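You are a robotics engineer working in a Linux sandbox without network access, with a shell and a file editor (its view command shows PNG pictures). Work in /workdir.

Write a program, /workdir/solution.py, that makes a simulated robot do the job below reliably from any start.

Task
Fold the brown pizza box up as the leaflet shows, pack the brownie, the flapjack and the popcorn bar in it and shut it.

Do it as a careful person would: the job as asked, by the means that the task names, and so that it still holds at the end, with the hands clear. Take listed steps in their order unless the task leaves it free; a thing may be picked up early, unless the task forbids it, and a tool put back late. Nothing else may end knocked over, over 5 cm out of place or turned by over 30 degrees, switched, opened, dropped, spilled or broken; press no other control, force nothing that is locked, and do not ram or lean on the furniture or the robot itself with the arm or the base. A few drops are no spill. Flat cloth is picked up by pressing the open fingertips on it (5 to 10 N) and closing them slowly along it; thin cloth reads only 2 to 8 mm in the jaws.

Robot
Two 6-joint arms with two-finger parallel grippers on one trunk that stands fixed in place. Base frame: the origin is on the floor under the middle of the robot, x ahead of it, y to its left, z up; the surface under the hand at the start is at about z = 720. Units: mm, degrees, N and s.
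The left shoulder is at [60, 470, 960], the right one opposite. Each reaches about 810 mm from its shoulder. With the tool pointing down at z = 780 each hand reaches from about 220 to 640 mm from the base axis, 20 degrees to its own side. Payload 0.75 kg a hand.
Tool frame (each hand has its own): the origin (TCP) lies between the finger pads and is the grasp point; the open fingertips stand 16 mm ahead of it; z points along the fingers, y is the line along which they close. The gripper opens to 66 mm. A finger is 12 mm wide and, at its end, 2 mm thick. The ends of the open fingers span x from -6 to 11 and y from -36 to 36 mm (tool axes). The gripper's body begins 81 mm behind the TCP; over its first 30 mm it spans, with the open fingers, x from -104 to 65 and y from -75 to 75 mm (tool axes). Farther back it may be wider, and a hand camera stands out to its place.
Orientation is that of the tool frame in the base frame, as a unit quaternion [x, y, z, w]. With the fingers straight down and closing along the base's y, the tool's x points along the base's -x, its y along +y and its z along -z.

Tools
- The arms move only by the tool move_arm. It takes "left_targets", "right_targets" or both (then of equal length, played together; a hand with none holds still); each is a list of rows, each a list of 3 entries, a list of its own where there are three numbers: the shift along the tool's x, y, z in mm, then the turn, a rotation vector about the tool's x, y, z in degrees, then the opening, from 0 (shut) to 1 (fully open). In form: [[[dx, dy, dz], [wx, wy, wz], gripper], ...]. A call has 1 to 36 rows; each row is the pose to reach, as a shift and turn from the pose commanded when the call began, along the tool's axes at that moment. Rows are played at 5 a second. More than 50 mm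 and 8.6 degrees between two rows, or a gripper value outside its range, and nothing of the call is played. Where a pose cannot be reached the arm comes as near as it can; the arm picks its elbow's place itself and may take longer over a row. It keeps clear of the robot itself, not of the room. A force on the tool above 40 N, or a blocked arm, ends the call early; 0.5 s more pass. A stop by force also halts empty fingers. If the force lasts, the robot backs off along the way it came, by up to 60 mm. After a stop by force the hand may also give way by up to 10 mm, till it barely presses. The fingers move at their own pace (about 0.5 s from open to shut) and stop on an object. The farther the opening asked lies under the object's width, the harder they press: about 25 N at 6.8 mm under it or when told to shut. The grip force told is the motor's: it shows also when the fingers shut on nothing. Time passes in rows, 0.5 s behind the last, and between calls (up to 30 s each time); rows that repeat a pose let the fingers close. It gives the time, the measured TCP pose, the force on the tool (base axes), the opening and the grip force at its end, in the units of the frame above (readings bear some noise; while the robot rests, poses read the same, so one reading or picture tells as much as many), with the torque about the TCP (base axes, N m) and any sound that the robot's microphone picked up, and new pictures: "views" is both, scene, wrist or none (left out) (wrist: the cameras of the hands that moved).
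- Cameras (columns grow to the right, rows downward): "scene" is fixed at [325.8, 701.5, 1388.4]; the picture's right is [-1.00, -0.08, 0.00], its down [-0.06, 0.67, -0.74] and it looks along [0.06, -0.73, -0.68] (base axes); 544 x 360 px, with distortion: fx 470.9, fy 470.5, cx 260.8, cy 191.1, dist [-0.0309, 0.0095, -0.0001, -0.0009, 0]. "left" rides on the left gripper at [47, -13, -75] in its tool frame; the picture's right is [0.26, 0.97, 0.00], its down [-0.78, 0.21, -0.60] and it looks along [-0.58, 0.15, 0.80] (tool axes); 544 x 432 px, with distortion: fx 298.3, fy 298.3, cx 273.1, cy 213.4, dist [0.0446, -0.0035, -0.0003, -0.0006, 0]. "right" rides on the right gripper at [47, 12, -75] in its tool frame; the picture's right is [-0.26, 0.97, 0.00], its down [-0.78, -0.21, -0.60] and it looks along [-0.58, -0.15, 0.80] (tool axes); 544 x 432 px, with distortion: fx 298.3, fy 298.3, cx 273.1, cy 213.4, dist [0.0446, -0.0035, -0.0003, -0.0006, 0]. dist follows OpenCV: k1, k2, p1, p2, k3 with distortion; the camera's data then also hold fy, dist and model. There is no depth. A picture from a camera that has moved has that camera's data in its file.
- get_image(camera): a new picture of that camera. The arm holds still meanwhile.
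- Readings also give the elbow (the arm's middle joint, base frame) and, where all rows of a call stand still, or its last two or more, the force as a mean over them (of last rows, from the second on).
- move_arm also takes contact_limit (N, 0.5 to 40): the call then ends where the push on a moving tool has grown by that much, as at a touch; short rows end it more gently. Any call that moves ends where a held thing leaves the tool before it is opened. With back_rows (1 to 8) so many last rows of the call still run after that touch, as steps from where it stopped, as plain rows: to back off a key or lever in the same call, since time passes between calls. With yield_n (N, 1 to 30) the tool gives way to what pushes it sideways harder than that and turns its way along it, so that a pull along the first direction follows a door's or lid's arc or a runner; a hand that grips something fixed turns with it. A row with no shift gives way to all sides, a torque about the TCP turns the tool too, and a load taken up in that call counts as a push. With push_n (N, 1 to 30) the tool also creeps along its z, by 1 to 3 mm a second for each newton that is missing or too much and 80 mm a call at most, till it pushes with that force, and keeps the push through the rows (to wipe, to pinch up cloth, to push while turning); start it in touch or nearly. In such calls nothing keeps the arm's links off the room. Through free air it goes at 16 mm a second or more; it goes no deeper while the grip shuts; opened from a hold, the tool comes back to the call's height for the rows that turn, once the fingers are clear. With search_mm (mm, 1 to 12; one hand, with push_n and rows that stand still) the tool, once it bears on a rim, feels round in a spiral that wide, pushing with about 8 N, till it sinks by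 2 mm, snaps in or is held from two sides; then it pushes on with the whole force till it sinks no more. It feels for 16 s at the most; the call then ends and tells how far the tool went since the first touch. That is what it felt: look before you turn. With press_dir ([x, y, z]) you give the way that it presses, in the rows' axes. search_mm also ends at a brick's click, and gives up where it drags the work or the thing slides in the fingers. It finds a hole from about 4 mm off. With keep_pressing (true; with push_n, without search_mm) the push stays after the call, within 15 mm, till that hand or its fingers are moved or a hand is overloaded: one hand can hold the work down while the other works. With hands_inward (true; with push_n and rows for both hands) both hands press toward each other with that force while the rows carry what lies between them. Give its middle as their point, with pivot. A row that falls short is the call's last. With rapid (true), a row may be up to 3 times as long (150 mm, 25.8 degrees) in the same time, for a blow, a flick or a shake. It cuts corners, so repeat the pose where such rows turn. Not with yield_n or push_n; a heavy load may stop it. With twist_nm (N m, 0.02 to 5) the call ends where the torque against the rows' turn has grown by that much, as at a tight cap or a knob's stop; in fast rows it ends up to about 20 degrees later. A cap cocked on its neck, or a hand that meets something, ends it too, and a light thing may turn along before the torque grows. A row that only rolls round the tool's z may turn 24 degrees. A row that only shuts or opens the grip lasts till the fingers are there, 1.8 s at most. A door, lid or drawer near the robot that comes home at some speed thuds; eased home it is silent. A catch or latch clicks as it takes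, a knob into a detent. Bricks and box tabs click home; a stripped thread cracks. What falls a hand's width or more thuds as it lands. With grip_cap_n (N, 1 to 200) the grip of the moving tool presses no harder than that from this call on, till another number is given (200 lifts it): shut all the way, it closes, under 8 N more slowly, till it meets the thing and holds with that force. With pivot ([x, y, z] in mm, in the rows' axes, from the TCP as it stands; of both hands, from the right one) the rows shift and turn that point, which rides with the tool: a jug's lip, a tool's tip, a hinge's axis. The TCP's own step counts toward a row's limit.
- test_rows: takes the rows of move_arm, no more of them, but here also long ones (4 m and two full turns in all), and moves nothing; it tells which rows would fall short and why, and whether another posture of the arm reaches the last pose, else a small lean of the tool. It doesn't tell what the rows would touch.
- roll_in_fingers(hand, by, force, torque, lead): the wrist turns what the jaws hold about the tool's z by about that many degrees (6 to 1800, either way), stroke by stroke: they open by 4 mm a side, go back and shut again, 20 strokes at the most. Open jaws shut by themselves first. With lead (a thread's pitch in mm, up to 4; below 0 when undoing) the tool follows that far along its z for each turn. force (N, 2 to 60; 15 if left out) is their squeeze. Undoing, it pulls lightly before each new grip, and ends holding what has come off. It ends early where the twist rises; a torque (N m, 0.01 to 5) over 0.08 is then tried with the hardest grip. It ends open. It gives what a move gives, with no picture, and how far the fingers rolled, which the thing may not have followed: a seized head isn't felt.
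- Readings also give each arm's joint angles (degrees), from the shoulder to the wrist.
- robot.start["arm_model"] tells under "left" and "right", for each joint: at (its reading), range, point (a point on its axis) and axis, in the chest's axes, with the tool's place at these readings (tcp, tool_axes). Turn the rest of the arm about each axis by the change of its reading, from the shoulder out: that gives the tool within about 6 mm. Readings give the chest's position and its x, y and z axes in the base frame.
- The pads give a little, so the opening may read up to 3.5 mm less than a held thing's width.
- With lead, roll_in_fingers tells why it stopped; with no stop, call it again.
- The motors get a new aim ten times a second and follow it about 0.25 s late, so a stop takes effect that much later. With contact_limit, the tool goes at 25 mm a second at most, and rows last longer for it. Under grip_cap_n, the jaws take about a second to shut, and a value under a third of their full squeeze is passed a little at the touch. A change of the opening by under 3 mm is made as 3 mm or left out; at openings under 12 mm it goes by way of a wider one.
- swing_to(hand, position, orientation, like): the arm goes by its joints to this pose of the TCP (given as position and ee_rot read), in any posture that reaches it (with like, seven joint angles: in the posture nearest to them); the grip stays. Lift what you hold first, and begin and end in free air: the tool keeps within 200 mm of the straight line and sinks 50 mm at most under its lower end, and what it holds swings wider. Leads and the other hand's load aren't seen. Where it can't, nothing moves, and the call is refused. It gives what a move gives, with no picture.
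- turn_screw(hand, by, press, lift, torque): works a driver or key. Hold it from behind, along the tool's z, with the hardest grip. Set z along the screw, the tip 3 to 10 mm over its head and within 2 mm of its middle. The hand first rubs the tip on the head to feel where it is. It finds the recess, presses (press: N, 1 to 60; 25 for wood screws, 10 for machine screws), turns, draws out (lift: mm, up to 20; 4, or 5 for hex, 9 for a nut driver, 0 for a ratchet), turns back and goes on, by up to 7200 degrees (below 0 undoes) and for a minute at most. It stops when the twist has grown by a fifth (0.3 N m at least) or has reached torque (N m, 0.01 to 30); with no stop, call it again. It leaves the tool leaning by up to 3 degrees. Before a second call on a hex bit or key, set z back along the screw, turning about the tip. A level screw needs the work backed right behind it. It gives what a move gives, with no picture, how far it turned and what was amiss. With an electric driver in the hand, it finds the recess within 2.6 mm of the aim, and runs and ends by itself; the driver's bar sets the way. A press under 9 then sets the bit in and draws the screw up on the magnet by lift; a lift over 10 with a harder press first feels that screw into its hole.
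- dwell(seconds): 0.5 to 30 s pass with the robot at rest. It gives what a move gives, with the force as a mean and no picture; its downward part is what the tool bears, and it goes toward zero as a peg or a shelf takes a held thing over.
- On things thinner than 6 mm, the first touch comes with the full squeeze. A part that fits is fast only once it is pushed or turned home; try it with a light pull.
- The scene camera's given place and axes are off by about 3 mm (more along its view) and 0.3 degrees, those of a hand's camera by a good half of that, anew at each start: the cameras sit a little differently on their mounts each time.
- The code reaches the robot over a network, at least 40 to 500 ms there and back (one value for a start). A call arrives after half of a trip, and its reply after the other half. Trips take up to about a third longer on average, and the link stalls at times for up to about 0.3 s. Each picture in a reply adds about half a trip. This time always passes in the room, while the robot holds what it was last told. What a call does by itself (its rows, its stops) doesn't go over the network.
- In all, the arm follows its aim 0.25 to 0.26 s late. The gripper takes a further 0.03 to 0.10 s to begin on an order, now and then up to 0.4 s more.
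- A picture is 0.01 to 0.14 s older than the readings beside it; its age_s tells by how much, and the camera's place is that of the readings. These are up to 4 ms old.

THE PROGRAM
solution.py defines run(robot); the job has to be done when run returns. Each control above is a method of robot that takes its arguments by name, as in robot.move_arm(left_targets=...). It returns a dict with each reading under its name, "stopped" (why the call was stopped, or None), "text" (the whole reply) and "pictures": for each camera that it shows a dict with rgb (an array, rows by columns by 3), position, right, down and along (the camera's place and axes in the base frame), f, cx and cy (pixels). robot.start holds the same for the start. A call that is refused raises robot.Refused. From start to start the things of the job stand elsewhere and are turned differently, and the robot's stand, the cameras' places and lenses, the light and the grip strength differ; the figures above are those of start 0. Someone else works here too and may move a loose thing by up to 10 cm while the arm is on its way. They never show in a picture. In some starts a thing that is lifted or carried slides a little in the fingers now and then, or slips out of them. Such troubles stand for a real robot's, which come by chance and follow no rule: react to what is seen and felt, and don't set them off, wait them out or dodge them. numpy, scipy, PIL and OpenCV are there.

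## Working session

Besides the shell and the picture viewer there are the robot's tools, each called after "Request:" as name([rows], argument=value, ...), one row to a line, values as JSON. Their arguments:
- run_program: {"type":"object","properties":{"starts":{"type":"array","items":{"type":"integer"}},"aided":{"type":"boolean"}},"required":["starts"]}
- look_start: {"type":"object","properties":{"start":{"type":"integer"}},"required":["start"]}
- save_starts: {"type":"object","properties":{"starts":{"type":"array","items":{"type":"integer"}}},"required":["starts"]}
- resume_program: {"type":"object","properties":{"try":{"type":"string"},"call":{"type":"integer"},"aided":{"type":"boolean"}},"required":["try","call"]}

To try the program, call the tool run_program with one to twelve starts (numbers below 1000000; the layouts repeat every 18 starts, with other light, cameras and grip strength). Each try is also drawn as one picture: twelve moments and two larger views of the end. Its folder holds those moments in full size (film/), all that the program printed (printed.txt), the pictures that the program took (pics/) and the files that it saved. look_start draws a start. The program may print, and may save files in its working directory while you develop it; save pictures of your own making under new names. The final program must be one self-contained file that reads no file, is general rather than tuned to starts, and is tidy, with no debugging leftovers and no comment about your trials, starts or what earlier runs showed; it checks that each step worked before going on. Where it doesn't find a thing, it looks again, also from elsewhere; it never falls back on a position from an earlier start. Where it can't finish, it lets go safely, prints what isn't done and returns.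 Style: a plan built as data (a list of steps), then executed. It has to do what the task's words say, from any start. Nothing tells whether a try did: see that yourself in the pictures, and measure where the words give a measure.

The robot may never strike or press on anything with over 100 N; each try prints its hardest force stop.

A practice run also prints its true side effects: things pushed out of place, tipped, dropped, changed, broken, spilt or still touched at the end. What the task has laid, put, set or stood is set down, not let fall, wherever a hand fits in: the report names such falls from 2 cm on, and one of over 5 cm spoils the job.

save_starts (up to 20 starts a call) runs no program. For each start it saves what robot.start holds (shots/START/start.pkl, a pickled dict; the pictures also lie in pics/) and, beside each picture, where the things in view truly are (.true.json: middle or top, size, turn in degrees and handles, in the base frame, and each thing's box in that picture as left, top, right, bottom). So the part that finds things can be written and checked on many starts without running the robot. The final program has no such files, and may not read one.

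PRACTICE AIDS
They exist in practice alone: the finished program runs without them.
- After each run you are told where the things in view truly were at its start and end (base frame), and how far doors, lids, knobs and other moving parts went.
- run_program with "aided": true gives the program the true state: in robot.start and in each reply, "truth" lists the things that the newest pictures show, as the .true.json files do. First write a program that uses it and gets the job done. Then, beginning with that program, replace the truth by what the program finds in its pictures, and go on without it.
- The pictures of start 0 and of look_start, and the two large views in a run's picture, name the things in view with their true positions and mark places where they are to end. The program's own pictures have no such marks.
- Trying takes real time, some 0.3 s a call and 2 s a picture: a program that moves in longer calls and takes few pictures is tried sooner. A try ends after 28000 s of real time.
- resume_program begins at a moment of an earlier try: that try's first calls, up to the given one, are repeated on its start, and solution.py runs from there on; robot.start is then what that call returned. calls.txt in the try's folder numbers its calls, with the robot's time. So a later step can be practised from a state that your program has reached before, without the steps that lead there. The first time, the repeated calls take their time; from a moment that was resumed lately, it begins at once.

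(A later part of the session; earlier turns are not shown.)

```bash
cd /workdir && cat src/p7_fold.py
```

```text
# -------------------------------------------------------------- manoeuvres

def rest_angle(bent):
    """The angle that a crease springs back to."""
    return max(0.6 * (bent - 14), 0)


def bend_for(rest):
    return 14 + rest / 0.6


Way = namedtuple("Way", "number ease hand how hold")
OWN_SIDE = {"left": -90, "right": 90}


def between(keys, step):
    """Rows of angles that lead from key to key, by at most this step."""
    keys = np.array(keys, float)
    return np.vstack([keys[0]] + [np.linspace(a, b, int(np.ceil(abs(b - a).max() / step)) + 1)[1:]
                                  for a, b in zip(keys, keys[1:])])


def slide(box, stops):
    """The box on its way from place (x, y, yaw) to place."""
    return [Box(np.r_[stage / (1, 1, 6), box.state[3:]])
            for stage in between(np.array([box.state[:3], *stops]) * (1, 1, 6), 22)]


def letting_go(hand, pose):
    loose = pose.but(push=(0, 0, 0))
    up = raised(hand, loose.but(opening=30), 105)
    return [loose, loose.but(2 * Z), loose.but(2 * Z, opening=30), up, up.but(opening=FULL_OPEN)]


def other_hand(hand):
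    return HANDS[hand == "left"]


class Manoeuvre:
    """A piece of work for one hand, which can be done in several ways.

    choices() lists the ways, best first; poses() gives the poses of one of them, beginning with the
    one from which the hand looks. All but the first `away` of them go with the box.
    """
    tries, away, failed = 9, 0, ()

    def holder(self, hand):
        """How this other hand holds the box meanwhile, if it has to."""
        return None


class Pin(Manoeuvre):
    """Shut fingers pin the bottom to the table."""

    def __init__(self, hand, places):
        self.hand, self.places = hand, places

    def choices(self, box):
        away = OWN_SIDE[self.hand]
        for place, lean, off, closing in product(self.places, (20, 34), (0, 35, -35), (90, -90, 0, 180)):
            yield self.hand, (vec(*place, CARD), hand_rot(away + off + closing, lean, away + off))

    def poses(self, box, place, rot):
        down = Pose.at(box, place, rot, 0)
        return [down.but(92 * Z, opening=FULL_OPEN), down.but(17 * Z), down, down.but(push=-18 * Z)]

    def perform(self, job, hand, how):
        _, above, *down = self.poses(job.box, *how)
        job.rig.move({hand: [above]}, pace=15, free=True)
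        job.rig.move({hand: down}, pace=6)
        job.release = {hand: [down[0], raised(hand, down[0], 105).but(opening=FULL_OPEN)]}


class Clamp(Manoeuvre):
    """The fingers take a standing side by its rim, and lean it out so that its ears clear the floor."""
    LEANING = 81.0

    def __init__(self, hands, sides):
        self.hands, self.sides = hands, sides

    def choices(self, box):
        for lean, v, hand, side, closing in product((15, 30, 42), (50, 15), self.hands, self.sides, (0, 180)):
            yield hand, (side, v * sin(OWN_SIDE[hand]), hand_rot(closing, lean, OWN_SIDE[hand]))

    def grip(self, box, side, v, rot):
        sign = np.sign(PANELS[INDEX[side]].corners[0, 0])
        return Pose.at(box, box.on_panel(side, sign * (SIDE_U + 35), v), turn(Y, sign * (86 - box[side])) @ rot, 0)

    def poses(self, box, side, *how):
        grip, leaning, upright = (self.grip(box.folded({side: angle}), side, *how)
                                  for angle in (box[side], min(box[side], self.LEANING), 93))
        return [grip.but(65 * Z, opening=FULL_OPEN), grip.but(opening=36), grip, grip.but(push=-10 * Z),
                leaning.but(push=-10 * Z), Pose(upright.pos, grip.rot, 0, -10 * Z)]

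    def perform(self, job, hand, how):
        _, around, *way, upright = self.poses(job.box, *how)
        job.rig.move({hand: [around]}, pace=15, free=True)
        job.rig.move({hand: way}, pace=12)
        job.release = {hand: [upright] * 2 + letting_go(hand, upright)}


class Carry(Clamp):
    """Slides the box over the table by a standing side."""

    def __init__(self, sides, stops):
        super().__init__(HANDS[::-1], sides)
        self.stops = stops

    def poses(self, box, *how):
        return super().poses(box, *how)[:3] + [self.grip(stage, *how).but(Z) for stage in slide(box, self.stops)]

    def perform(self, job, hand, how):
        _, around, *way = self.poses(job.box, *how)
        job.rig.move({hand: [around]}, pace=15, free=True)
        job.rig.move({hand: way}, pace=12, carrying=True)
        job.rig.tracker.expect(slide(job.box, self.stops)[-1], [0])
        job.finish(hand, letting_go(hand, way[-1]), {})


class Look(Manoeuvre):
    """Aims a hand's camera at a point, about along a bearing, with the fingertips at a given height."""

    def __init__(self, hand, target, height, toward):
        self.hand, self.target, self.height, self.toward = hand, target, height, toward

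    def choices(self, box):
        home = bearing(SHOULDER[self.hand] - self.target)
        for lean, off in product((0, 20, 35), (0, 30, -30, 60, -60, 100, -100)):
            yield self.hand, (hand_rot(self.toward + off + 90, lean, home),)

    def poses(self, box, rot):
        sight = rot @ (-0.5, 0, 1)
        return [Pose(self.target + sight * self.height / sight[2] - rot @ TIP, rot, FULL_OPEN)]


class Drag(Manoeuvre):
    """Both open fingertips press on the bottom and slide the box over the table."""
    PRESS = 13.0

    def __init__(self, stops):
        self.stops = stops

    def choices(self, box):
        for lean, hand, v, off, closing in product((0, 22), HANDS[::-1], (0, 40, -40), (0, 35, -35), (90, -90)):
            yield hand, (v, hand_rot(OWN_SIDE[hand] + off + closing, lean, OWN_SIDE[hand] + off))

    def poses(self, box, v, rot):
        return ([Pose.at(box, vec(0, v, 90), rot, FULL_OPEN)]
                + [Pose.at(stage, vec(0, v, CARD), rot, FULL_OPEN) for stage in slide(box, self.stops)])

    def perform(self, job, hand, how):
        _, *way = self.poses(job.box, *how)
        job.rig.move({hand: [way[0].but(12 * Z)]}, pace=15, free=True)
        job.rig.move({hand: [way[0], way[0].but(push=-self.PRESS * Z)]}, pace=6, hold=1)
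        job.rig.move({hand: [b.but(push=self.PRESS * (0.4 * unit(b.pos - a.pos) - Z)) for a, b in zip(way, way[1:])]},
                     pace=10)
        job.rig.tracker.expect(slide(job.box, self.stops)[-1], [0])
        job.finish(hand, [way[-1].but(push=-self.PRESS * Z), way[-1], raised(hand, way[-1], 150)], {})


class Crease(Manoeuvre):
    """One fingertip pins the card behind a crease. The hand rolls about it and closes, so that the
    other finger takes the panel's edge up and over. Each stroke leaves the panel standing higher."""
    Knack = namedtuple("Knack", "tilt feel wait")
    KNACKS = (Knack(2.5, False, False), Knack(1.8, True, False), Knack(2.5, False, True), Knack(1.8, True, True))
    tries, ROLL, PRESS, FLAT = 20, 35.0, 20.0, 8.0

    def __init__(self, hinges, wanted):
        self.hinges, self.wanted, self.knacks = hinges, wanted, list(self.KNACKS)
        first, last = (PANELS[INDEX[hinges[k]]] for k in (0, -1))
        self.out = -first.outward[-1]
        reach = (last.corners - first.corners[0]) @ self.out
        self.width = reach.max()
        self.middle = last.corners[reach > self.width - 1].mean(0) - self.width * self.out + CARD / 2 * Z

    def angle(self, box):
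        return sum(box[name] for name in self.hinges)

    def done(self, job):
        return self.angle(job.box) >= self.wanted

    def stroke(self, start):
        """How far behind the crease the pin stands, and the panel's angle, the roll and the opening in turn."""
        flat, start = start < self.FLAT, start if start > 4 else 0
        behind = FULL_OPEN - (4.5 if self.width > 45 else 6) - self.width * (cos(start) + 0.03 * sin(start))
        behind, roll, stages = min(behind, self.width + 10), -self.knacks[0].tilt, []
        end = 120 if start < 52 else 172 if start < 80 else 179
        for angle in start + np.r_[0, 0.9, 1.8, 3, 4.8, 7, 10, np.linspace(13, end - start, int(end - start) // 6)]:
            along, outward = vec(cos(angle), sin(angle)), vec(sin(angle), -cos(angle))
            edge = vec(behind, -CARD / 2) + CARD / 2 * outward + self.width * along
            if not stages:
                depth = edge @ (-sin(roll), cos(roll)) if start < 45 else 14
            if not stages or angle < 84 + max(roll for _, roll, _ in stages):
                if stages and angle - roll > 55 and depth > 10:
                    depth -= 0.55 * (angle - stages[-1][0])
                roll = np.clip(bearing(edge) - np.degrees(np.arcsin(depth / np.linalg.norm(edge))), roll, self.ROLL)
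                opening, depth = edge @ (cos(roll), sin(roll)), edge @ (-sin(roll), cos(roll))
                stages.append((angle, roll, opening - 0.1 * depth))
                if roll >= self.ROLL - 3 * flat and angle - roll < 47:
                    break
            else:
                tip = edge - depth * along
                stages.append((angle, bearing(tip), np.linalg.norm(tip)))
        return behind, stages

    def choices(self, box):
        for along, hand, flip in product((0, 20, -20, 40, -40), HANDS[::-1], (1, -1)):
            if len(self.hinges) == 1 or abs(along) <= 20:
                yield hand, (along, flip)

    def pose(self, box, how, behind, roll, opening):
        along, flip = how
        sideways = np.cross(Z, self.out)
        rot = turn(sideways, -roll) @ np.column_stack([flip * sideways, flip * self.out, -Z])
        pin = self.middle + along * sideways - behind * self.out
        return Pose.at(box, pin + opening / 2 * flip * rot[:, 1], rot, opening)

    def poses(self, box, *how):
        behind, stages = self.stroke(self.angle(box))
        down = self.pose(box, how, behind, -self.knacks[0].tilt, FULL_OPEN)
        return ([down.but(Z * (35 + self.width * sin(min(self.angle(box), 90)))), down]
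                + [self.pose(box, how, behind, roll, opening) for _, roll, opening in stages[6:]])

    def perform(self, job, hand, how):
        box, rig, start = job.box, job.rig, self.angle(job.box)
        behind, stages = self.stroke(start)
        down, out = self.poses(box, *how)[1], box.axes @ self.out
        knack = self.knacks.pop(0)
        self.knacks.append(knack)
        wedging = max(unit((SHOULDER[hand] - down.pos)[:2]) @ out[:2], 0) / self.ROLL

        def pressed(angle, roll, opening, squeeze):
            """An arm that rolls away from its shoulder presses harder of itself."""
            inward = np.interp(angle, (25, 60, 140, 170), (0, 4, 5, 0)) if start >= self.FLAT else 6
            return self.pose(box, how, behind, roll, opening).but(
                0, max(opening - squeeze, 0), (11 * wedging * roll - self.PRESS) * Z - inward * out)

        rig.move({hand: [down.but(12 * Z)]}, pace=15, free=True)
        rig.move({hand: [down, down.but(push=-self.PRESS * Z)]}, pace=6, hold=1)
        squeeze = FULL_OPEN if start < self.FLAT else 12 if start < 45 else 4
        closing = [down.but(0, max(stages[0][2] - squeeze, 0), -self.PRESS * Z)] * 2
        if start < 2.5 and knack.feel:
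            rig.move({hand: closing}, grip_cap_n=6)
            first, width = rig.reply[hand + "_torque"] @ np.cross(out, Z), rig.measured(hand).opening
            for tilt in np.arange(2.15, 3.6, 0.3):
                closing = [self.pose(box, how, behind, -tilt, stages[0][2]).but(0, 0, -self.PRESS * Z - 2 * out)]
                rig.move({hand: closing})
                if rig.reply[hand + "_torque"] @ np.cross(out, Z) > min(first + 0.42, 0) or rig.measured(hand).opening < width - 1.5:
                    break
        if start < 2.5 and knack.wait:
            rig.move({hand: closing + [pressed(*stage, squeeze) for stage in stages[:5]]}, hold=26, grip_cap_n=6)
            closing = [pressed(*stages[3], squeeze)] + [pressed(*stages[3], -5)] * 2 + [pressed(0, -2, stages[0][2], -5)] + [pressed(0, -2, stages[0][2], squeeze)] * 2
        if start < 45:
            rig.move({hand: closing + [pressed(*stage, squeeze) for stage in stages[knack.wait:4]]}, grip_cap_n=6)
        if self.FLAT <= start < 45:
            squeeze = np.clip(stages[3][2] - rig.measured(hand).opening + 3, 1, 9)
        rig.move({hand: [pressed(*stage, squeeze) for stage in stages[3 * (start < 45):]]},
                 pace=6, hold=20 * (start > 75 or len(self.hinges) > 1), grip_cap_n=7.5 if start < self.FLAT else 12)
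        width = rig.measured(hand).opening
        behind -= (stages[-1][2] - width) / 2
        back = [(roll, opening + 4) for angle, roll, opening in stages[::-2] if angle > 121] or [(stages[-1][1], width)]
        back = [self.pose(box, how, behind, *stage).but(push=8 * (wedging * stage[0] - 1) * Z)
                for stage in between(back + [(back[-1][0] - 5, FULL_OPEN)], 9)]
        rig.arms[hand].pose.opening = back[0].opening = width + 4
        most = max(start, rest_angle(stages[-1][0])) + (45 if start < self.FLAT else 20)
        job.finish(hand, back + [back[-1].but(45 * Z, push=(0, 0, 0)), down.but(110 * Z)],
                   {name: (box[name] - 6, most) for name in self.hinges})


class Sweep(Manoeuvre):
    """A finger takes a panel round its crease, well past the angle that it is to keep."""

    def __init__(self, name, wanted):
        self.name, self.wanted = name, wanted
        self.side, self.signs = PANELS[INDEX[name]].parent, np.sign(PANELS[INDEX[name]].corners[0, :2])

    def done(self, job):
        return job.box[self.name] >= self.wanted

    def perform(self, job, hand, how):
        start = job.box[self.name]
        above, *way = self.poses(job.box, *how)
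        job.rig.move({hand: [above.but(opening=way[0].opening)] * 2 + way[:1]}, pace=15, free=True)
        self.overbend(job.rig, hand, way, start)
        back = [pose.but(push=(0, 0, 0)) for pose in way[:-9:-1]]
        up = raised(hand, back[-1], 90)
        job.finish(hand, back + [up, raised(hand, up.but(opening=FULL_OPEN), 130)], {self.name: (start - 6, 105)})


class Side(Sweep):
    """The outer finger of the open hand lifts a side by its raised edge and pulls it over."""

    def holder(self, hand):
        return Pin(hand, [(-u * self.signs[0], v * sin(OWN_SIDE[hand])) for u, v in ((20, 25), (40, 45), (20, 65))])

    def choices(self, box):
        for tilt, hand, lean, v, closing in product((10, 0), HANDS[::-1], (10, 25), (25, 50, 0), (180, 0)):
            rot = turn(Y, tilt * self.signs[0]) @ hand_rot(closing, lean, OWN_SIDE[hand])
            yield hand, (v * sin(OWN_SIDE[hand]), rot)

    def poses(self, box, v, rot):
        out, start, poses = self.signs[0] * X, box[self.name], []
        finger = FULL_OPEN / 2 * rot[:, 1] * np.sign(rot[:, 1] @ out)
        for angle in np.linspace(start, 150 if start < 75 else 153, 15):
            along, inward = cos(angle) * out + sin(angle) * Z, cos(angle) * Z - sin(angle) * out
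            edge = SIDE_U * out + vec(0, v, CARD / 2) + WALL * along - CARD / 2 * inward
            depth = np.interp(angle, (50, 90, 147), (np.clip(WALL * sin(start) - 3 - 0.1 * (angle - start), 5, 15), 15, 11))
            tip = edge - depth * (cos(max(angle, 76)) * out + sin(max(angle, 76)) * Z)
            push = np.interp(angle - start, (0, 15, 90), (0, 4, 7)) * inward - 2 * (angle < 50) * along
            poses.append(Pose.at(box, tip - finger, rot, FULL_OPEN, push - np.interp(angle, (125, 144), (0, 12)) * Z))
        before = poses[0].but(14 * box.axes @ out, push=(0, 0, 0))
        return [before.but(55 * Z), before] + poses

    def overbend(self, rig, hand, way, start):
        """The ears resist the last degrees, so the finger's height is corrected, and the crease given time."""
        rig.move({hand: way}, pace=8, hold=1)
        for rows in (3, 30):
            lack = np.clip((rig.measured(hand).pos - way[-1].pos)[2], 0, 5)
            rig.move({hand: [way[-1].but(push=rig.arms[hand].pose.push - lack * Z)]}, hold=rows)


class Ear(Sweep):
    """Shut fingers sweep an ear round until it nearly touches its side."""

    def holder(self, hand):
        return Clamp([hand], [self.side])

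    def choices(self, box):
        hand = "left" if self.signs[1] < 0 else "right"
        for lean, off, closing in product((8, 20, 30), (0, 40, -40), (90, -90, 0, 180)):
            yield hand, (hand_rot(OWN_SIDE[hand] + off + closing, lean, OWN_SIDE[hand] + off),)

    def poses(self, box, rot):
        section = (block((-11, 13), (-12, 12), [-6]) - TIP) @ rot.T
        poses = []
        for angle in np.linspace(box[self.name] - 16, bend_for(self.wanted + 7), 14):
            stage = box.folded({self.name: angle, self.side: min(box[self.side], Clamp.LEANING)})
            rim, face = (stage.on_panel(self.name, *self.signs * (134, EAR_V + 30), above) for above in (0, 1))
            inward = face - rim
            tip = rim + 22 * rot[:, 2]
            tip -= inward * (max((section @ inward).max(), 4) + (tip - rim) @ inward + CARD / 2)
            poses.append(Pose.at(box, tip, rot, 0, inward * 1.5 * bool(poses)))
        return [poses[0].but(60 * Z, opening=FULL_OPEN)] + poses

    def overbend(self, rig, hand, way, start):
        rig.move({hand: way}, pace=8, hold=25 if start > 65 else 5)


class Lock(Manoeuvre):
    """One finger lifts the front and pushes the inner wall over and down, the other backs the front
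    wall. They then take the double wall low down and close with a lift, so that the tabs pass over
    the floor and drop into their slots."""
    HINGES = ("front", "top", "inner")
    ARC = [(12, 26, 12), (50, 60, 25), (75, 48, 20), (89, 45, 20), (89, 88, 25), (89, 96, 48)]
    TUCK = [(89, 96, 58, -7), (90, 80, 84, -3), (90, 68, 104, 1), (90, 68, 112, 2), (90, 90, 90, -6)]

    def holder(self, hand):
        return Pin(hand, [(u, 45) for u in (0, 35, -35)])

    def done(self, job):
        return sum(job.box[name] for name in self.HINGES) > 250

    def choices(self, box):
        for first_lean, pitch, u, flip in product((26, 10), (0, 12, -12), (0, 20, -20), (90, -90)):
            yield "left", (u, hand_rot(flip, pitch), first_lean)

    def pose(self, box, u, rot, angles, depth, lean):
        """The inner finger lies this deep on the inner wall, the outer one near the front wall."""
        stage, slope = box.folded(dict(zip(self.HINGES, angles))), sum(angles)
        face = max(slope, 80)
        tip = stage.on_panel("inner", u, INNER_EDGE, -CARD / 2) - depth * vec(0, -cos(face), sin(face))
        across, inward = vec(0, cos(lean), sin(lean)), vec(0, sin(angles[0]), cos(angles[0]))
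        backing = (tip - stage.on_panel("front", u, -WALL_V, -CARD / 2)) @ inward / (across @ inward)
        opening = min(backing + np.interp(angles[0], (50, 70), (20, 2)), np.interp(slope, (80, 135), (0, 60)))
        push = np.interp(slope, (50, 150, 210, 250), (3, 3, 5, 0)) * vec(0, sin(np.clip(slope, 80, 150)), cos(slope))
        return Pose.at(box, tip - (opening / 2 + 2 * (slope < 140)) * across, turn(X, lean) @ rot, opening, push)

    def poses(self, box, u, rot, first_lean):
        start = [box[name] for name in self.HINGES]
        depth = np.clip(box.on_panel("inner", u, INNER_EDGE)[2] - 4, 4, 16)
        poses = [self.pose(box, u, rot, angles, depth,
                           np.interp(angles.sum(), (80, 140, 175, 235), (first_lean, 42, 36, 0)))
                 for angles in between(np.maximum([start, *self.ARC], start), 7)]
        poses += [self.pose(box, u, rot, angles, 6, lean) for *angles, lean in self.TUCK]
        before = poses[0].but(-12 * box.axes[:, 1], push=(0, 0, 0))
        return [before.but(60 * Z, opening=FULL_OPEN), before] + poses

    def perform(self, job, hand, how):
        rig = job.rig
        above, before, *way = self.poses(job.box, *how)
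        low, *tuck, seat = way[-len(self.TUCK):]
        rig.move({hand: [above.but(opening=before.opening)] * 3 + [before]}, pace=15, free=True, grip_cap_n=200)
        rig.move({hand: way[:-len(self.TUCK)]}, pace=6)
        for _ in range(3):
            rig.move({hand: [low.but(push=-5 * Z)]}, pace=5, hold=2, grip_cap_n=200)
            lack = np.clip((rig.measured(hand).pos - low.pos)[2], -3, 9)
            rig.move({hand: [low.but(push=-(5 + lack) * Z)]}, hold=12)
            rig.move({hand: [pose.but(opening=max(pose.opening - 9, 0)) for pose in tuck]}, pace=2, hold=1)
            if rig.measured(hand).opening < 13:
                break
        rig.move({hand: [seat.but(0, 0, -14 * Z)] * 4 + [seat.but(opening=0)]}, grip_cap_n=10)
        ridge = Pose.at(job.box, vec(how[0], 4.5 - WALL_V, WALL + CARD), how[1], 0)
        rig.move({hand: [seat.but(opening=22)] * 2 + [ridge.but(16 * Z, 22)] + [ridge.but(16 * Z)] * 2}, pace=14, grip_cap_n=200)
        rig.move({hand: [ridge, ridge.but(push=-22 * Z)]}, pace=6, hold=6)
        firm = rig.measured(hand).pos[2] > ridge.pos[2] - 7
        job.finish(hand, [ridge, raised(hand, ridge, 100), raised(hand, ridge.but(opening=FULL_OPEN), 130)],
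                   {name: (80, 100) if firm else (10, 95) for name in self.HINGES})


class Prise(Manoeuvre):
    """The fingers take the standing flap and bend the lid up, so that a finger can get under it."""

    def holder(self, hand):
        return Pin(hand, [(u, v) for v, u in product((-20, -35), (0, 35))])

    def done(self, job):
        return job.box["back"] + job.box["lid"] >= 7

    def choices(self, box):
        for tilt, pitch, u, flip in product((0, 8), (0, 15, -15), (0, 25), (90, -90)):
            yield "right", (u, turn(X, -tilt) @ hand_rot(flip, pitch))

    def poses(self, box, u, rot):
        way = [Pose.at(box, box.folded({"lid": angle}).on_panel("flap", u, FLAP_V + 22), turn(X, angle) @ rot, 0)
               for angle in (box["lid"], box["lid"], 9, 18, 27, 36, 36, 36, 36, 25, 14)]
        return [way[0].but(65 * Z, opening=FULL_OPEN), way[0].but(opening=36)] + way

    def perform(self, job, hand, how):
        _, around, *way = self.poses(job.box, *how)
        job.rig.move({hand: [around]}, pace=15, free=True)
        job.rig.move({hand: way}, pace=9, carrying=True)
        loose = way[-1].but(opening=40)
        job.finish(hand, [loose] * 2 + [loose.but(-60 * loose.rot[:, 2], FULL_OPEN)], {"back": (0, 20), "lid": (0, 25)})


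class Lid(Manoeuvre):
    """The outer finger of the open hand takes the lid's far edge along the arc of its two creases."""

    def __init__(self, wanted, arc):
        self.wanted, self.arc = wanted, arc

    def holder(self, hand):
        return Prise().holder(hand) if self.wanted < 90 else None

    def done(self, job):
        return job.box["back"] + job.box["lid"] >= self.wanted

    def choices(self, box):
        for tilt, pitch, u, flip in product((10, 20), (0, 15), (0, 25), (90, -90)):
            yield "right", (u, turn(X, -tilt) @ hand_rot(flip, pitch))

    def poses(self, box, u, rot):
        start = vec(box["back"], box["lid"])
        depth = min(box.on_panel("lid", u, FLAP_V)[2] - 5, 22)
        finger, poses = FULL_OPEN / 2 * rot[:, 1] * np.sign(rot[1, 1]), []
        for back, lid in between([start, *np.maximum(self.arc, np.minimum(start + 14, (80, 88)))], 4):
            slope = back + lid
            overlap = np.interp(slope, (45, 70), (3, 0))
            edge = box.folded({"back": back, "lid": lid}).on_panel("lid", u, FLAP_V + CARD / 2 - overlap, -CARD / 2)
            tip = edge - depth * turn(X, max(slope, 75))[:, 1]
            push = turn(X, slope) @ (0, -overlap, np.interp(slope, (172, 180), (1, 9)))
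            poses.append(Pose.at(box, tip - finger, rot, FULL_OPEN, push))
        before = poses[0].but(14 * box.axes @ turn(X, max(start.sum() - 90, 0))[:, 1], push=(0, 0, 0))
        return [before.but(55 * Z), before] + poses

    def perform(self, job, hand, how):
        _, before, *way = self.poses(job.box, *how)
        job.rig.move({hand: [before]}, pace=15, free=True)
        job.rig.move({hand: way}, pace=9, hold=5)
        back = [pose.but(push=(0, 0, 0)) for pose in way[:-min(len(way), 13):-2]]
        job.finish(hand, back + [back[-1].but(50 * Z)], {"back": (0, 92), "lid": (0, 95)})


class Pack(Manoeuvre):
    """Takes a bar gently by its long sides and sets it down across the box."""
    away = 2
    GRIP, OPEN, TIP_HEIGHT = 4.0, 58.0, 10.0

    def __init__(self, name, v):
        self.name, self.v, self.bar = name, v, None

    def done(self, job):
        self.bar = job.bars[self.name]
        return bool(np.all(abs(job.box.to_box(self.bar.corners) - (0, 3, 15)) < (76, 78, 20)))

    def choices(self, box):
        for slant, roll, pitch, hand, take, put in product((0, 12, -12, 22, -22), (0, 10, 18), (0, 15, -15, 25, -25),
                                                           HANDS, (0, 180), (0, 180)):
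            if roll == 0 or self.v > 0:
                yield hand, (hand_rot(90, pitch), turn(X, slant) @ turn(Z, take), turn(X, roll) @ turn(Z, put))

    def poses(self, box, rot, take, put):
        grasp = Pose.at(self.bar, self.TIP_HEIGHT * Z, take @ rot, self.OPEN)
        foot = vec(0, self.v, CARD + BAR[1] / 2 * abs(put[2, 1]))
        down = Pose.at(box, foot + self.TIP_HEIGHT * put[:, 2], put @ rot, 0)
        return [grasp.but(75 * Z, opening=FULL_OPEN), grasp, down.but(80 * Z), down]

    def perform(self, job, hand, how):
        rig = job.rig
        _, grasp, over, down = self.poses(job.box, *how)
        rig.move({hand: [grasp.but(25 * Z)]}, pace=15, free=True)
        rig.move({hand: [grasp]}, pace=8)
        rig.move({hand: [grasp.but(opening=0)]}, hold=5, grip_cap_n=self.GRIP)
        up = grasp.but(85 * Z, opening=0)
        rig.move({hand: [up] + rig.arms[hand].swing(up, over)}, pace=20, free=True)
        rig.move({hand: [down.but(25 * Z)]}, pace=15, free=True)
        rig.move({hand: [down, down.but(push=-1.5 * Z)]}, pace=6)
        loose = down.but(opening=BAR[1] + 6)
        job.finish(hand, [loose] * 4 + [loose.but(-60 * loose.rot[:, 2]), over.but(40 * Z, opening=FULL_OPEN)], {})
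```

```bash
cd /workdir && cat src/p9_job.py src/p5_rig.py dev/aided.py dev/mk.py dev/hook.py
```

```text
# ------------------------------------------------------------------ the job

BEST_PLACE = vec(375, -50, 182)


class Job:
    """Carries out manoeuvres: chooses how, brings the box and the hands into place, and looks."""

    def __init__(self, robot):
        self.rig, self.room, self.bars, self.release = Rig(robot), None, {}, {}

    @property
    def box(self):
        return self.rig.tracker.box

    def obstacles(self, box, taking_bar=False):
        """The points that the whole arm keeps clear of, and those that the fingers may touch."""
        bars = [fill(bar.top, 12) for bar in self.bars.values()]
        return np.vstack([self.room.points] + bars * (not taking_bar)), np.vstack([box_points(box)] + bars * taking_bar)

    def choose(self, manoeuvre, box, enough=1.0, least=0.5, other=()):
        """The first way with enough ease, else the easiest."""
        obstacles, best = self.obstacles(box, manoeuvre.away > 0), None
        for number, (hand, how) in enumerate(manoeuvre.choices(box)):
            if manoeuvre.failed.count(number) > 1:
                continue
            poses, hold = manoeuvre.poses(box, *how), None
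            ease = self.room.ease(self.rig.arms[hand], poses, *obstacles, other, least)
            holder = manoeuvre.holder(other_hand(hand))
            if ease > least and holder:
                swept = np.vstack([arm_points(hand, pose) for pose in some(poses)])
                hold = self.choose(holder, box, enough, least, swept)
                ease = min(ease, hold.ease) if hold else least
            if ease > least:
                best, least = Way(number, ease, hand, how, hold), ease
                if ease >= enough:
                    break
        return best

    def leeway(self, manoeuvre, places):
        """For each place of the box, the most degrees that a way of doing it leaves to the joints' limits."""
        box, best = self.box, {}
        turns = np.array([turn(Z, yaw - box.yaw) for yaw in places[:, 2]])
        solid, card = self.obstacles(box, manoeuvre.away > 0)
        origins = np.c_[places[:, :2], np.full(len(places), TABLE_Z)]
        for hand, how in manoeuvre.choices(box):
            poses = manoeuvre.poses(box, *how)
            away, poses = poses[:manoeuvre.away], some(poses[manoeuvre.away:])
            if (not away or self.room.ease(self.rig.arms[hand], away, solid, card) > 0.5) and all(
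                    clearance(hand, pose, card, fingers=False) > 4 for pose in poses):
                leeway = self.rig.arms[hand].leeway(
                    [Pose(origins + turns @ (pose.pos - box.origin), turns @ pose.rot, 0) for pose in poses])
                best[hand] = np.maximum(leeway, best.get(hand, 0))
        for hand, holder in ((hand, manoeuvre.holder(other_hand(hand))) for hand in best):
            if holder:
                best[hand] = np.minimum(best[hand], self.leeway(holder, places))
        return np.max([np.zeros(len(places)), *best.values()], 0)

    def places_for(self, manoeuvre, sides):
        """Places of the box at which the manoeuvre may be possible, the most promising first."""
        box, weights = self.box, (1.3, 1, 3)
        yaws = range(152, 213, 6) if sides else [box.yaw]
        places = np.array(list(product(np.arange(self.room.least_x, 500, 12), range(-270, 51, 20), yaws)))
        leeway = np.minimum(self.leeway(manoeuvre, places),
                            self.leeway(Clamp(HANDS, sides) if sides else Drag([]), places))
        gaps = self.room.gaps(box, places)
        costs = (np.linalg.norm((places - BEST_PLACE) * weights, axis=1) + 12 * np.maximum(12 - leeway, 0)
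                 + 0.2 * np.linalg.norm((places - box.state[:3]) * weights, axis=1) + 6 * np.maximum(25 - gaps, 0))
        costs[(leeway < 4) | (gaps < 10)] = np.inf
        while costs.min() < np.inf:
            best = costs.argmin()
            yield places[best]
            costs += np.maximum(45 - np.linalg.norm((places - places[best]) * weights, axis=1), 0)
            costs[best] = np.inf

    def mover_to(self, place, sides):
        """The manoeuvre that slides the box there past other things, or None."""
        box = self.box
        least_gap = min(self.room.gaps(box, [box.state[:3]])[0] - 3, 8)
        for bow in ((0, 0, 0), (0, -25, 0), (-25, 0, 0), (-35, -50, 0)):
            stops = [(box.state[:3] + place) / 2 + bow, place]
            mover = Carry(sides, stops) if sides else Drag(stops)
            if (self.room.gaps(box, [stage.state[:3] for stage in slide(box, stops)]).min() > least_gap
                    and self.choose(mover, box)):
                return mover
        return None

    def make_room(self, manoeuvre):
        """Slides the box to a good place at which the manoeuvre can be done."""
        sides, best, ease = [side for side in ("far side", "near side") if self.box[side] > 60], None, 0.6
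        for place in islice(self.places_for(manoeuvre, sides), 60):
            mover = self.mover_to(place, sides)
            way = mover and self.choose(manoeuvre, slide(self.box, [place])[-1], 0.9, ease)
            if way:
                best, ease = mover, way.ease
                if ease >= 0.9:
                    break
        if best is None:
            raise Trouble("there is no room for it")
        self.attempt(best)

    def travel(self, hand, goal):
        """Takes a hand through free air, parking the other if that is in the way."""
        other = self.rig.arms[other_hand(hand)]
        fixed = np.vstack(self.obstacles(self.box))
        points = np.vstack([fixed, arm_points(other.hand, other.pose)])
        clear = clearance(hand, goal, arm_points(other.hand, other.pose)) > 12
        way = route(self.rig.arms[hand], goal, points) if clear else None
        if way is None:
            aside = route(other, parked(other.hand), np.vstack([fixed, arm_points(hand, self.rig.arms[hand].pose)]))
            way = route(self.rig.arms[hand], goal, np.vstack([fixed, arm_points(other.hand, parked(other.hand))]))
            if not (aside and way):
                raise Trouble(f"the {hand} hand finds no free way")
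            self.rig.move({other.hand: aside}, free=True)
        self.rig.move({hand: way}, free=True, grip_cap_n=200)

    def visit(self, hand, target, height, toward):
        way = self.choose(Look(hand, target, height, toward), self.box)
        if way:
            self.travel(hand, Look(hand, target, height, toward).poses(self.box, *way.how)[0])
        return bool(way)

    def attempt(self, manoeuvre):
        way = self.choose(manoeuvre, self.box)
        if way is None:
            return self.make_room(manoeuvre)
        other = other_hand(way.hand)
        holder, poses = manoeuvre.holder(other), manoeuvre.poses(self.box, *way.how)
        if way.hold:
            self.travel(other, holder.poses(self.box, *way.hold.how)[0])
        elif min(clearance(way.hand, pose, arm_points(other, self.rig.arms[other].pose)) for pose in poses) < 40:
            self.travel(other, parked(other))
        self.travel(way.hand, poses[0])
        self.look(HANDS if way.hold else [way.hand], {}, slid=3)
        if np.linalg.norm(manoeuvre.poses(self.box, *way.how)[1].pos - poses[1].pos) > 10:
            return None
        angles, failed = self.box.state[3:], manoeuvre.failed
        manoeuvre.failed += (way.number,)
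        if way.hold:
            holder.perform(self, other, way.hold.how)
        manoeuvre.perform(self, way.hand, way.how)
        if max(self.box.state[3:] - angles) > 3:
            manoeuvre.failed = failed
        return None

    def finish(self, hand, way, ranges):
        """Withdraws both hands and sees where the box is and where, within these ranges, its hinges are."""
        self.rig.move({hand: way}, pace=14, free=True)
        release, self.release = self.release, {}
        if release:
            self.rig.move(release, pace=20, free=True)
        self.look([hand, *release], ranges, slid=20)

    def let_go(self):
        """Stops pressing, frees what the jaws hold and lifts both hands clear."""
        self.release = {}
        for hand, arm in sorted(self.rig.arms.items(), key=lambda item: item[1].pose.push.any()):
            width = self.rig.measured(hand).opening
            loose = arm.pose.but(opening=min(width + 10 * (width > 1), FULL_OPEN), push=(0, 0, 0))
            up = raised(hand, loose, 130)
            self.rig.move({hand: [loose] * 3 + [up, up.but(opening=FULL_OPEN)]}, pace=12, grip_cap_n=200)
            self.rig.settle(hand)

    def carry_out(self, manoeuvre):
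        for _ in range(manoeuvre.tries):
            if manoeuvre.done(self):
                return True
            try:
                self.attempt(manoeuvre)
            except Trouble:
                self.let_go()
                self.look(HANDS, {}, slid=30)
        return manoeuvre.done(self)


PLAN = [
    ("lift the far side's edge", Crease(["far side"], 12)),
    ("fold the far side up", Side("far side", 83)),
    ("lift the near side's edge", Crease(["near side"], 12)),
    ("fold the near side up", Side("near side", 83)),
    ("fold the far back ear in", Ear("far back ear", 86)),
    ("fold the near back ear in", Ear("near back ear", 86)),
    ("fold the far front ear in", Ear("far front ear", 74)),
    ("fold the near front ear in", Ear("near front ear", 74)),
    ("lift the front's edge", Crease(["top", "inner"], 10)),
    ("fold the front up, over and down", Lock()),
    ("fold the far wing in", Crease(["far wing"], 89)),
    ("fold the near wing in", Crease(["near wing"], 89)),
    ("fold the flap in", Crease(["flap"], 89)),
    ("lift the lid's edge", Prise()),
    ("fold the back wall up", Lid(40, [(14, 14), (72, 42)])),
    ("pack the brownie", Pack("brownie", 56)),
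    ("pack the flapjack", Pack("flapjack", 7)),
    ("pack the popcorn bar", Pack("popcorn bar", -41)),
    ("shut the lid", Lid(174, [(14, 14), (77, 62), (80, 88), (90, 90)])),
]
# ---------------------------------------------------------- moving the arms

JOINT_FRICTION = np.radians([0.22, 0.65, 0.45, 0.15, 0.15, 0.35])
JOINT_STIFFNESS = vec(85, 360, 290, 85, 50, 10.4) * 1000
FRICTION_TORQUE = vec(0.6, 2.0, 2.8, 0, 0, 0) * 1000
MOST_ROWS, MOST_READ_FORCE = 36, 30.0


class Trouble(Exception):
    """A move or a step did not go as planned."""


class Pose:
    """A true pose of a tool, the opening of its jaws and the force that it is to exert."""

    def __init__(self, pos, rot, opening, push=(0, 0, 0)):
        self.pos, self.rot, self.opening, self.push = pos, rot, opening, np.asarray(push, float)

    @staticmethod
    def at(box, tip, rot, opening, push=(0, 0, 0)):
        """The pose with the point between the fingertips at `tip`; all is given in the box frame."""
        return Pose(box.to_base(tip - rot @ TIP), box.axes @ rot, opening, box.axes @ push)

    def but(self, shift=(0, 0, 0), opening=None, push=None):
        return Pose(self.pos + shift, self.rot, self.opening if opening is None else opening,
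                    self.push if push is None else push)

    def toward(self, other, share):
        return Pose(self.pos + share * (other.pos - self.pos), self.rot @ spin(share * rotvec(self.rot.T @ other.rot)),
                    self.opening + share * (other.opening - self.opening), self.push + share * (other.push - self.push))

    def rows_to(self, other, pace):
        angle = np.degrees(np.linalg.norm(rotvec(self.rot.T @ other.rot)))
        return int(max(np.linalg.norm(other.pos - self.pos) / pace, angle / min(2 + pace / 4, 6.5),
                       np.linalg.norm(other.push - self.push) / 5)) + 1


class Arm:
    """Turns true poses into commands, allowing for reading errors, friction and the joints' softness."""

    def __init__(self, hand, tracker, reply):
        self.hand, self.tracker, self.most_force = hand, tracker, MOST_READ_FORCE
        self.droop = np.radians([0, 1.0, 0, 0, 0.2, 0])
        self.restart(reply, FULL_OPEN)

    def measured(self, reply):
        true = self.tracker.true_joints(self.hand, read_joints(reply, self.hand))
        return Pose(*forward(self.hand, true), reply[self.hand + "_grip_width"])

    def restart(self, reply, opening):
        self.joints, self.sense = read_joints(reply, self.hand), np.zeros(6)
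        self.command = forward(self.hand, self.joints)
        self.pose = self.measured(reply).but(opening=opening)

    def stopped(self, reply):
        if "force" in str(reply["stopped"]):
            self.most_force = max(self.most_force - 2, 22)
        self.restart(reply, self.pose.opening)

    def readings_for(self, pose):
        return inverse(self.hand, pose.pos, pose.rot) - self.tracker.true_joints(self.hand, 0)

    def reaches(self, pose):
        return within_limits(self.readings_for(pose))

    def leeway(self, poses):
        """Degrees to the nearest limit of a joint along these poses."""
        pos, rot = np.array([pose.pos for pose in poses]), np.array([pose.rot for pose in poses])
        q = inverse(self.hand, pos.reshape(-1, 3), rot.reshape(-1, 3, 3)).reshape(*pos.shape[:-1], 6)
        q = np.unwrap(q - self.tracker.true_joints(self.hand, 0), axis=0)
        return np.degrees(np.minimum(q - JOINT_LOW, JOINT_HIGH - q).min((0, -1)))

    def swing(self, start, goal):
        """The way to the goal along which all joints turn evenly."""
        a, b = (inverse(self.hand, pose.pos, pose.rot) for pose in (start, goal))
        shares = np.linspace(0, 1, int(np.degrees(abs(b - a).max()) / 12) + 2)[1:]
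        return [Pose(*forward(self.hand, a + share * (b - a)), goal.opening) for share in shares]

    def rows(self, poses):
        start, axes = self.command
        rows = []
        for self.pose in poses:
            joints = self.readings_for(self.pose)
            self.sense = np.clip(self.sense + (joints - self.joints) / np.radians(0.15), -1, 1)
            self.joints = joints
            levers, push = jacobian(self.hand, joints, TIP)[:3].T, self.pose.push
            drag = np.linalg.pinv(levers) @ (self.sense * FRICTION_TORQUE)
            while np.linalg.norm(push + drag) > self.most_force and np.linalg.norm(push) > 10:
                push = 0.95 * push
            give = levers @ push / JOINT_STIFFNESS
            pos, rot = self.command = forward(self.hand, joints - self.droop + self.sense * JOINT_FRICTION + give)
            rows.append([((pos - start) @ axes).tolist(), np.degrees(rotvec(axes.T @ rot)).tolist(),
                         float(np.clip(self.pose.opening / FULL_OPEN, 0, 1))])
        return rows

    def learn(self, reply):
        """Called at rest in free air: what the joints still lack is asked for from now on."""
        self.droop += 0.8 * (read_joints(reply, self.hand) - self.joints)


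class Rig:
    """Both arms and the cameras."""

    def __init__(self, robot):
        self.robot, self.reply = robot, robot.start
        self.tracker = Tracker({hand: measure_mount(View(hand, robot.start)) for hand in HANDS})
        self.arms = {hand: Arm(hand, self.tracker, robot.start) for hand in HANDS}

    def measured(self, hand):
        return self.arms[hand].measured(self.reply)

    def move(self, paths, pace=30.0, hold=0, free=False, carrying=False, **options):
        """Plays a list of poses for each hand; the k-th poses of both are reached together."""
        poses = {hand: [self.arms[hand].pose] for hand in paths}
        for k in range(max(map(len, paths.values()))):
            legs = {hand: (poses[hand][-1], path[min(k, len(path) - 1)]) for hand, path in paths.items()}
            count = max(a.rows_to(b, pace) for a, b in legs.values())
            for hand, (a, b) in legs.items():
                poses[hand] += [a.toward(b, (i + 1) / count) for i in range(count)]
        poses = {hand: path[1:] + path[-1:] * hold for hand, path in poses.items()}
        for hand, path in poses.items():
            if not all(map(self.arms[hand].reaches, path)):
                raise Trouble(f"the {hand} arm does not reach")
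        while any(poses.values()):
            targets = {hand + "_targets": self.arms[hand].rows(path[:MOST_ROWS]) for hand, path in poses.items()}
            self.reply = self.robot.move_arm(**targets, **options)
            stop = self.reply["stopped"] or ""
            if stop or "short" in self.reply["text"]:
                for hand in paths:
                    self.arms[hand].stopped(self.reply)
                if carrying or "left the tool" not in stop:
                    raise Trouble(f"a move was cut short ({stop})")
            row = re.search(r"row (\d+)", stop)
            poses = {hand: path[int(row[1]) if row else MOST_ROWS:] for hand, path in poses.items()}
        if free:
            for hand in paths:
                if not self.arms[hand].pose.push.any():
                    self.arms[hand].learn(self.reply)

    def settle(self, hand):
        """Rows count from the last command, so this gives the arm one that is known exactly."""
        pos, rot = self.arms[hand].command
        self.reply = self.robot.swing_to(hand=hand, position=pos.tolist(),
                                         orientation=Rotation.from_matrix(rot).as_quat().tolist())

    def views(self, *cameras):
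        """These cameras' pictures, from the last reply if it has them."""
        replies = [self.reply if name in self.reply.get("pictures", {}) else self.robot.get_image(camera=name)
                   for name in cameras]
        return [self.tracker.prepare(View(name, {**self.reply, **reply})) for name, reply in zip(cameras, replies)]



# ---- aided stand-ins for vision
def DUMP(**d):
    with open('looks.pkl','ab') as f: pickle.dump(d,f)
def aided_look(job,cameras,ranges,slid):
    rec,tr=job.rig.robot,job.rig.tracker; n0=rec.n; pri=tr.state.copy(),tr.spread.copy(); base=rec.last_full
    vs=job.rig.views(*cameras,*(['scene'] if ranges and SCENE else []))
    vs=[v for v in vs if v.name in HANDS]
    b=tr.box.folded(rec.ang); st=b.state.copy(); tru=rec.box+job.bias
    if slid>5 and np.linalg.norm((st[:3]-tru)*(1,1,2))>2: st[:3]=tru
    tr.expect(Box(st),np.r_[min(slid,4),min(slid,4),min(slid,4)/4,[3*(p.name in ranges)+1*(abs(b[p.name])>1) for p in PANELS[1:]]]); tr.refine(vs)
    sup=tr.support(vs,tr.box); LOG('     ',EST(tr),'sup %.2f/%d'%(sup.mean(),len(sup)))
    if sup.mean()>.6: job.bias+=.4*(tr.box.state[:3]-rec.box-job.bias)
    DUMP(base=base,calls=list(range(n0+1,rec.n+1)),cameras=cameras,ranges=ranges,slid=slid,prior=pri,post=(tr.state.copy(),tr.spread.copy()),ang=dict(rec.ang),box=rec.box,mounts=tr.mounts,tag=Rec.tag,things=copy.deepcopy(rec.things),bias=job.bias.copy(),arms={h:(a.droop,a.most_force) for h,a in job.rig.arms.items()})
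    tr.state[tr.BOX]=tr.box.folded(rec.ang).state
    for n in BAR_NAMES:
        if n in rec.things: t=rec.things[n]; job.bars[n]=Bar(vec(*t['centre'])-12*Z+np.r_[job.bias[:2],0],t['yaw'])
def aided_room(job,flat):
    T=job.rig.robot.things; S=[]
    t=LEAF[int(np.argmin([np.linalg.norm(flat.state[:3]-l) for l in LAY]))]; t=T.get('leaflet',dict(centre=t,yaw=t[2])); S.append(fill(vec(*t['centre'][:2],720)+np.array([(-210,-86,0),(210,-86,0),(210,96,265),(-210,96,265)])@turn(Z,t['yaw']).T,15))
    t=T.get('small baking tray') or T['flapjack']; S.append(fill(vec(*t['centre'][:2],720)+np.array([(-80,-110,0),(80,-110,0),(80,110,0),(-80,110,0)])@turn(Z,t['yaw']).T,12))
    job.room=Room(S,flat); LOG('room',*flat.state[:3],[(n,T[n]['centre'],T[n]['yaw']) for n in T if n[:4] in('leaf','smal')])
def aided_survey(job):
    rig=job.rig; tr=rig.tracker; job.bias=np.zeros(3)
    for h,p in(('left',vec(340,230,950)),('right',vec(330,-150,960))):
        a=rig.arms[h]; c=a.command=(p,hand_rot(90,15,0)); rig.settle(h); a.restart(rig.reply,66); a.command=c
    v,_=rig.views('right','left'); best=[]
    for c in blank_candidates(v):
        t=copy.deepcopy(tr); t.expect(Box(np.r_[c,np.zeros(14)]),[5,5,2]); t.refine([v],unknown_place=True); best.append((t.support([v],t.box).sum(),t))
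    tr.__dict__.update(max(best,key=lambda b:b[0])[1].__dict__); LOG([b[0] for b in best],EST(tr))
    aided_room(job,job.box)
    for h,p,height,toward in(('right',(0,130,0),170,-60),('right',(0,40,0),130,80),('right',(-20,120,0),90,10),('left',(0,-90,0),160,-90),('left',(0,-110,0),110,-10),('left',(0,-120,0),80,-140)):
        if job.visit(h,job.box.to_base(p),height,toward): job.look([h],{},0.1)
Job.look=aided_look; SCENE=True
_attempt=Job.attempt
def attempt_logged(job,m):
    t=time.process_time(); n=job.rig.robot.n; before=dict(job.rig.robot.ang)
    if isinstance(m,Crease):
        if not hasattr(m,'place'): k=int(time.time()*1e4)%len(m.knacks); m.knacks=m.knacks[k:]+m.knacks[:k]
        m.place='k%d'%m.KNACKS.index(m.knacks[0]) if m.angle(job.box)<2.5 else 'kk' if m.angle(job.box)<8 else ''
    try: _attempt(job,m)
    except Trouble as e:
        OUT(n,'!',e)
        if 'no room' in str(e): raise KeyError('no room')
        raise
    r=job.rig.robot
    OUT(f'{n}-{r.n}',type(m).__name__,r.box,' '.join(f'{ABB(k)}={a:.0f}' for k,a in r.ang.items() if abs(a-before.get(k,0))>1.5),getattr(m,'place',''),[job.box.to_box(b.origin).round().tolist() for b in job.bars.values()] if isinstance(m,Pack) else '')
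Job.attempt=attempt_logged
def OUT(*a):
    LOG('==',*a)
    with open('out.txt','a') as f: print(*a,file=f)
LEAF={0:(692,-143,-100),1:(647,-164,-80.5),2:(612,20,-98),3:(691,-131,-91),4:(650,-235,-85),5:(620,-257,-96),6:(609,-11,-82),7:(596,-35,-93),8:(632,-166,-88),9:(691,-17,-102),10:(742,-149,-98),11:(704,-103,-92),12:(693,-146,-80),13:(610,-179,-96),14:(645,-212,-88),15:(649,-148,-82),16:(738,-227,-88),17:(707,-334,-86)}
LAY=[(369,-119,195),(275,-86,198),(298,-31,176),(330,-104,158),(357,-246,194),(291,-183,200),(306,-83,207),(298,31,148),(327,-141,154),(382,-154,170),(418,-117,167),(345,-84,170),(366,-72,198),(370,-101,181),(326,-134,191),(306,-102,187),(494,-207,172),(374,-255,196)]; BY={}; WATCHES={}; GOON=()
def run(robot):
    rec=Rec(robot); job=Job(rec); rec.rig=job.rig; Rec.tag='survey'
    if RESUME:
        d=pickle.loads(RESUME); tr=job.rig.tracker; tr.state,tr.spread=d['post']; tr.mounts=d['mounts']; job.bias=d['bias']; rec.things={**d['things'],**rec.things}; rec.ang={**d['ang'],**rec.ang}; rec.box=d['box']
        for h,a in job.rig.arms.items(): a.restart(robot.start,66); a.droop=d['arms'][h][0]; a.rows([a.pose]); job.rig.settle(h)
        aided_room(job,Box(np.r_[d['flat'],np.zeros(14)])); job.look(HANDS,{},20)
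    else: aided_survey(job)
    lay=int(np.argmin([np.linalg.norm(rec.box-l) for l in LAY])) if not RESUME else -1
    for i in BY.get(lay,range(*STEPS)):
        globals()['WATCH']=WATCHES.get(i)
        Rec.tag=f's{i}'; OUT(f'STEP {i} at call {rec.n} t{job.rig.reply["time"]:.0f}')
        if not job.carry_out(PLAN[i][1]): OUT('FAILED',i); print('FAILED',i)
        else: continue
        if i not in GOON: break
# mk.py aided FROM TO [RUN CALL]  : builds solution.py
import sys,glob,pickle,os
A=sys.argv[1:]; src=''.join(open(f).read() for f in sorted(glob.glob('/workdir/src/p*.py'))); res=None; extra=''
if len(A)>3:
    exec(open('/workdir/tmp/base.py').read()); d=rundir(A[3]); L=[l for l in loadall(d+'/looks.pkl') if l['base']<=int(A[4])][-1]
    L['flat']=list(map(float,[l for l in open(d+'/log.txt') if l.startswith('room')][0].split()[1:4])); L.pop('prior'); res=pickle.dumps(L); print('resume from look at',L['base'],L['tag'])
    extra='_V=View\nclass View(_V):\n    def __init__(s,n,r):\n        if n in r.get("pictures",{}): _V.__init__(s,n,r)\ndef measure_mount(v): pass\n'
src+=f'\nRESUME={res!r}\nSTEPS=({A[1]},{A[2]})\n'+extra+''.join(open(f'/workdir/dev/{n}.py').read() for n in('hook',A[0],'tail'))
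src+='\n'+os.environ.get('X','')+'\n'
open('/workdir/solution.py','w').write(src); compile(src,'s','exec')

# ---- development recorder
import pickle, time, copy, traceback
np.set_printoptions(precision=1, suppress=True, linewidth=200)
def LOG(*a):
    with open('log.txt','a') as f: print(*a,file=f)
SH={'front wall':'front','wall top':'top','inner wall':'inner','back wall':'back','lid':'lid','lid flap':'flap','right side':'near side','right front ear':'near front ear','right back ear':'near back ear','right lid wing':'near wing','left side':'far side','left front ear':'far front ear','left back ear':'far back ear','left lid wing':'far wing'}
def ABB(n): return ''.join(w[0] for w in n.split()).upper() if ' ' in n else n
class Rec:
    tag=''; watch=None
    def __init__(s,robot):
        s.r=robot; s.start=robot.start; s.Refused=robot.Refused; s.n=0; s.rig=None; s.ang={}; s.box=None; s.things={}; s.last_full=0; s.note('start',robot.start,{})
    def note(s,name,r,k):
        o=''
        if 'left_position' in r: s.last_full=s.n
        for t in r.get('pictures') and r.get('truth') or []: s.things[t['name']]=t
        if r.get('pictures') and r.get('truth'):
            T={t['name'][16:]:t for t in r['truth'] if t['name'].startswith('brown p')}
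            if '' in T: o=f"TRUE {T['']['centre']} {T['']['yaw']%360} t{T['']['tilt']} "; s.box=vec(*T['']['centre'][:2],T['']['yaw']%360)
            for n,t in T.items():
                if n in SH: s.ang[SH[n]]=t['now']
            o+=' '.join(f"{ABB(SH[n])}={t['now']:.0f}" for n,t in T.items() if n in SH and abs(t['now'])>.6)
        e=''; want={}
        for h in HANDS:
            if h+'_targets' in k and s.rig:
                a=s.rig.arms[h]; B=s.rig.tracker.box.axes; want[h]=(a.command,a.joints,a.sense,a.droop.copy(),a.pose.push)
                m=a.measured(r); tz=vec(*[min((m.pos+m.rot@vec(x,sg*m.opening/2,z))[2]-720 for x,z in((-1.6,16.3),(8,16.9))) for sg in(-1,1)])
                if tz.max()<8: e+=f"z{tz} "
                e+=f"{h[0]}{len(k[h+'_targets'])}: e{(a.measured(r).pos-a.pose.pos)@B} F{(vec(*r[h+'_wrist_force'])@B).round()} T{(vec(*r[h+'_torque'])@m.rot)[0]:.2f} g{r[h+'_grip_width']}/{r[h+'_gripper_force']} "
        extra=[l for l in r.get('text','').split('\n') if l and not l.startswith(('left_','right_','chest','time','left joints','right joints','taken','stops so'))]
        LOG(s.n,f"t{r.get('time',0):.0f}",Rec.tag,name[:3],e,o,('!! '+str(extra)[:200]) if r.get('stopped') or extra else '')
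        d=dict(r,tag=Rec.tag,n=s.n,want=want,pictures={c:dict(p,rgb=None) for c,p in r.get('pictures',{}).items()},track=(s.rig.tracker.state.copy(),s.rig.tracker.spread.astype('f4'),s.rig.tracker.mounts) if s.rig else None)
        with open('log.pkl','ab') as f: pickle.dump(d,f)
        for c,p in r.get('pictures',{}).items(): cv2.imwrite(f'{c}_{s.n:03d}_{Rec.tag.replace(" ","")}.jpg',p['rgb'][...,::-1],[1,98,cv2.IMWRITE_JPEG_SAMPLING_FACTOR,cv2.IMWRITE_JPEG_SAMPLING_FACTOR_444])
    def __getattr__(s,name):
        def call(**k):
            if name=='move_arm' and Rec.watch: k['views']=Rec.watch
            r=getattr(s.r,name)(**k); s.n+=1; s.note(name,r,k); return r
        return call
def EST(tr): b=tr.box; return f"EST {b.state[:3]} "+' '.join(f"{ABB(p.name)}={b[p.name]:.0f}" for p in PANELS[1:] if abs(b[p.name])>.6)
_reaches=Arm.reaches
def reaches_logged(self,pose):
    ok=_reaches(self,pose)
    if not ok: Arm.last_miss=(Rec.tag,self.hand,np.degrees(self.readings_for(pose)))
    return ok
Arm.reaches=reaches_logged

_move=Rig.move; WATCH=None
def move_watched(self,paths,**k):
    global MOST_ROWS
    if WATCH and not k.get('free') and (max(map(len,paths.values()))>4 or Rec.tag=='s9' and 'left' in paths): MOST_ROWS,Rec.watch=WATCH
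    try: return _move(self,paths,**k)
    finally: MOST_ROWS,Rec.watch=36,None
Rig.move=move_watched
```

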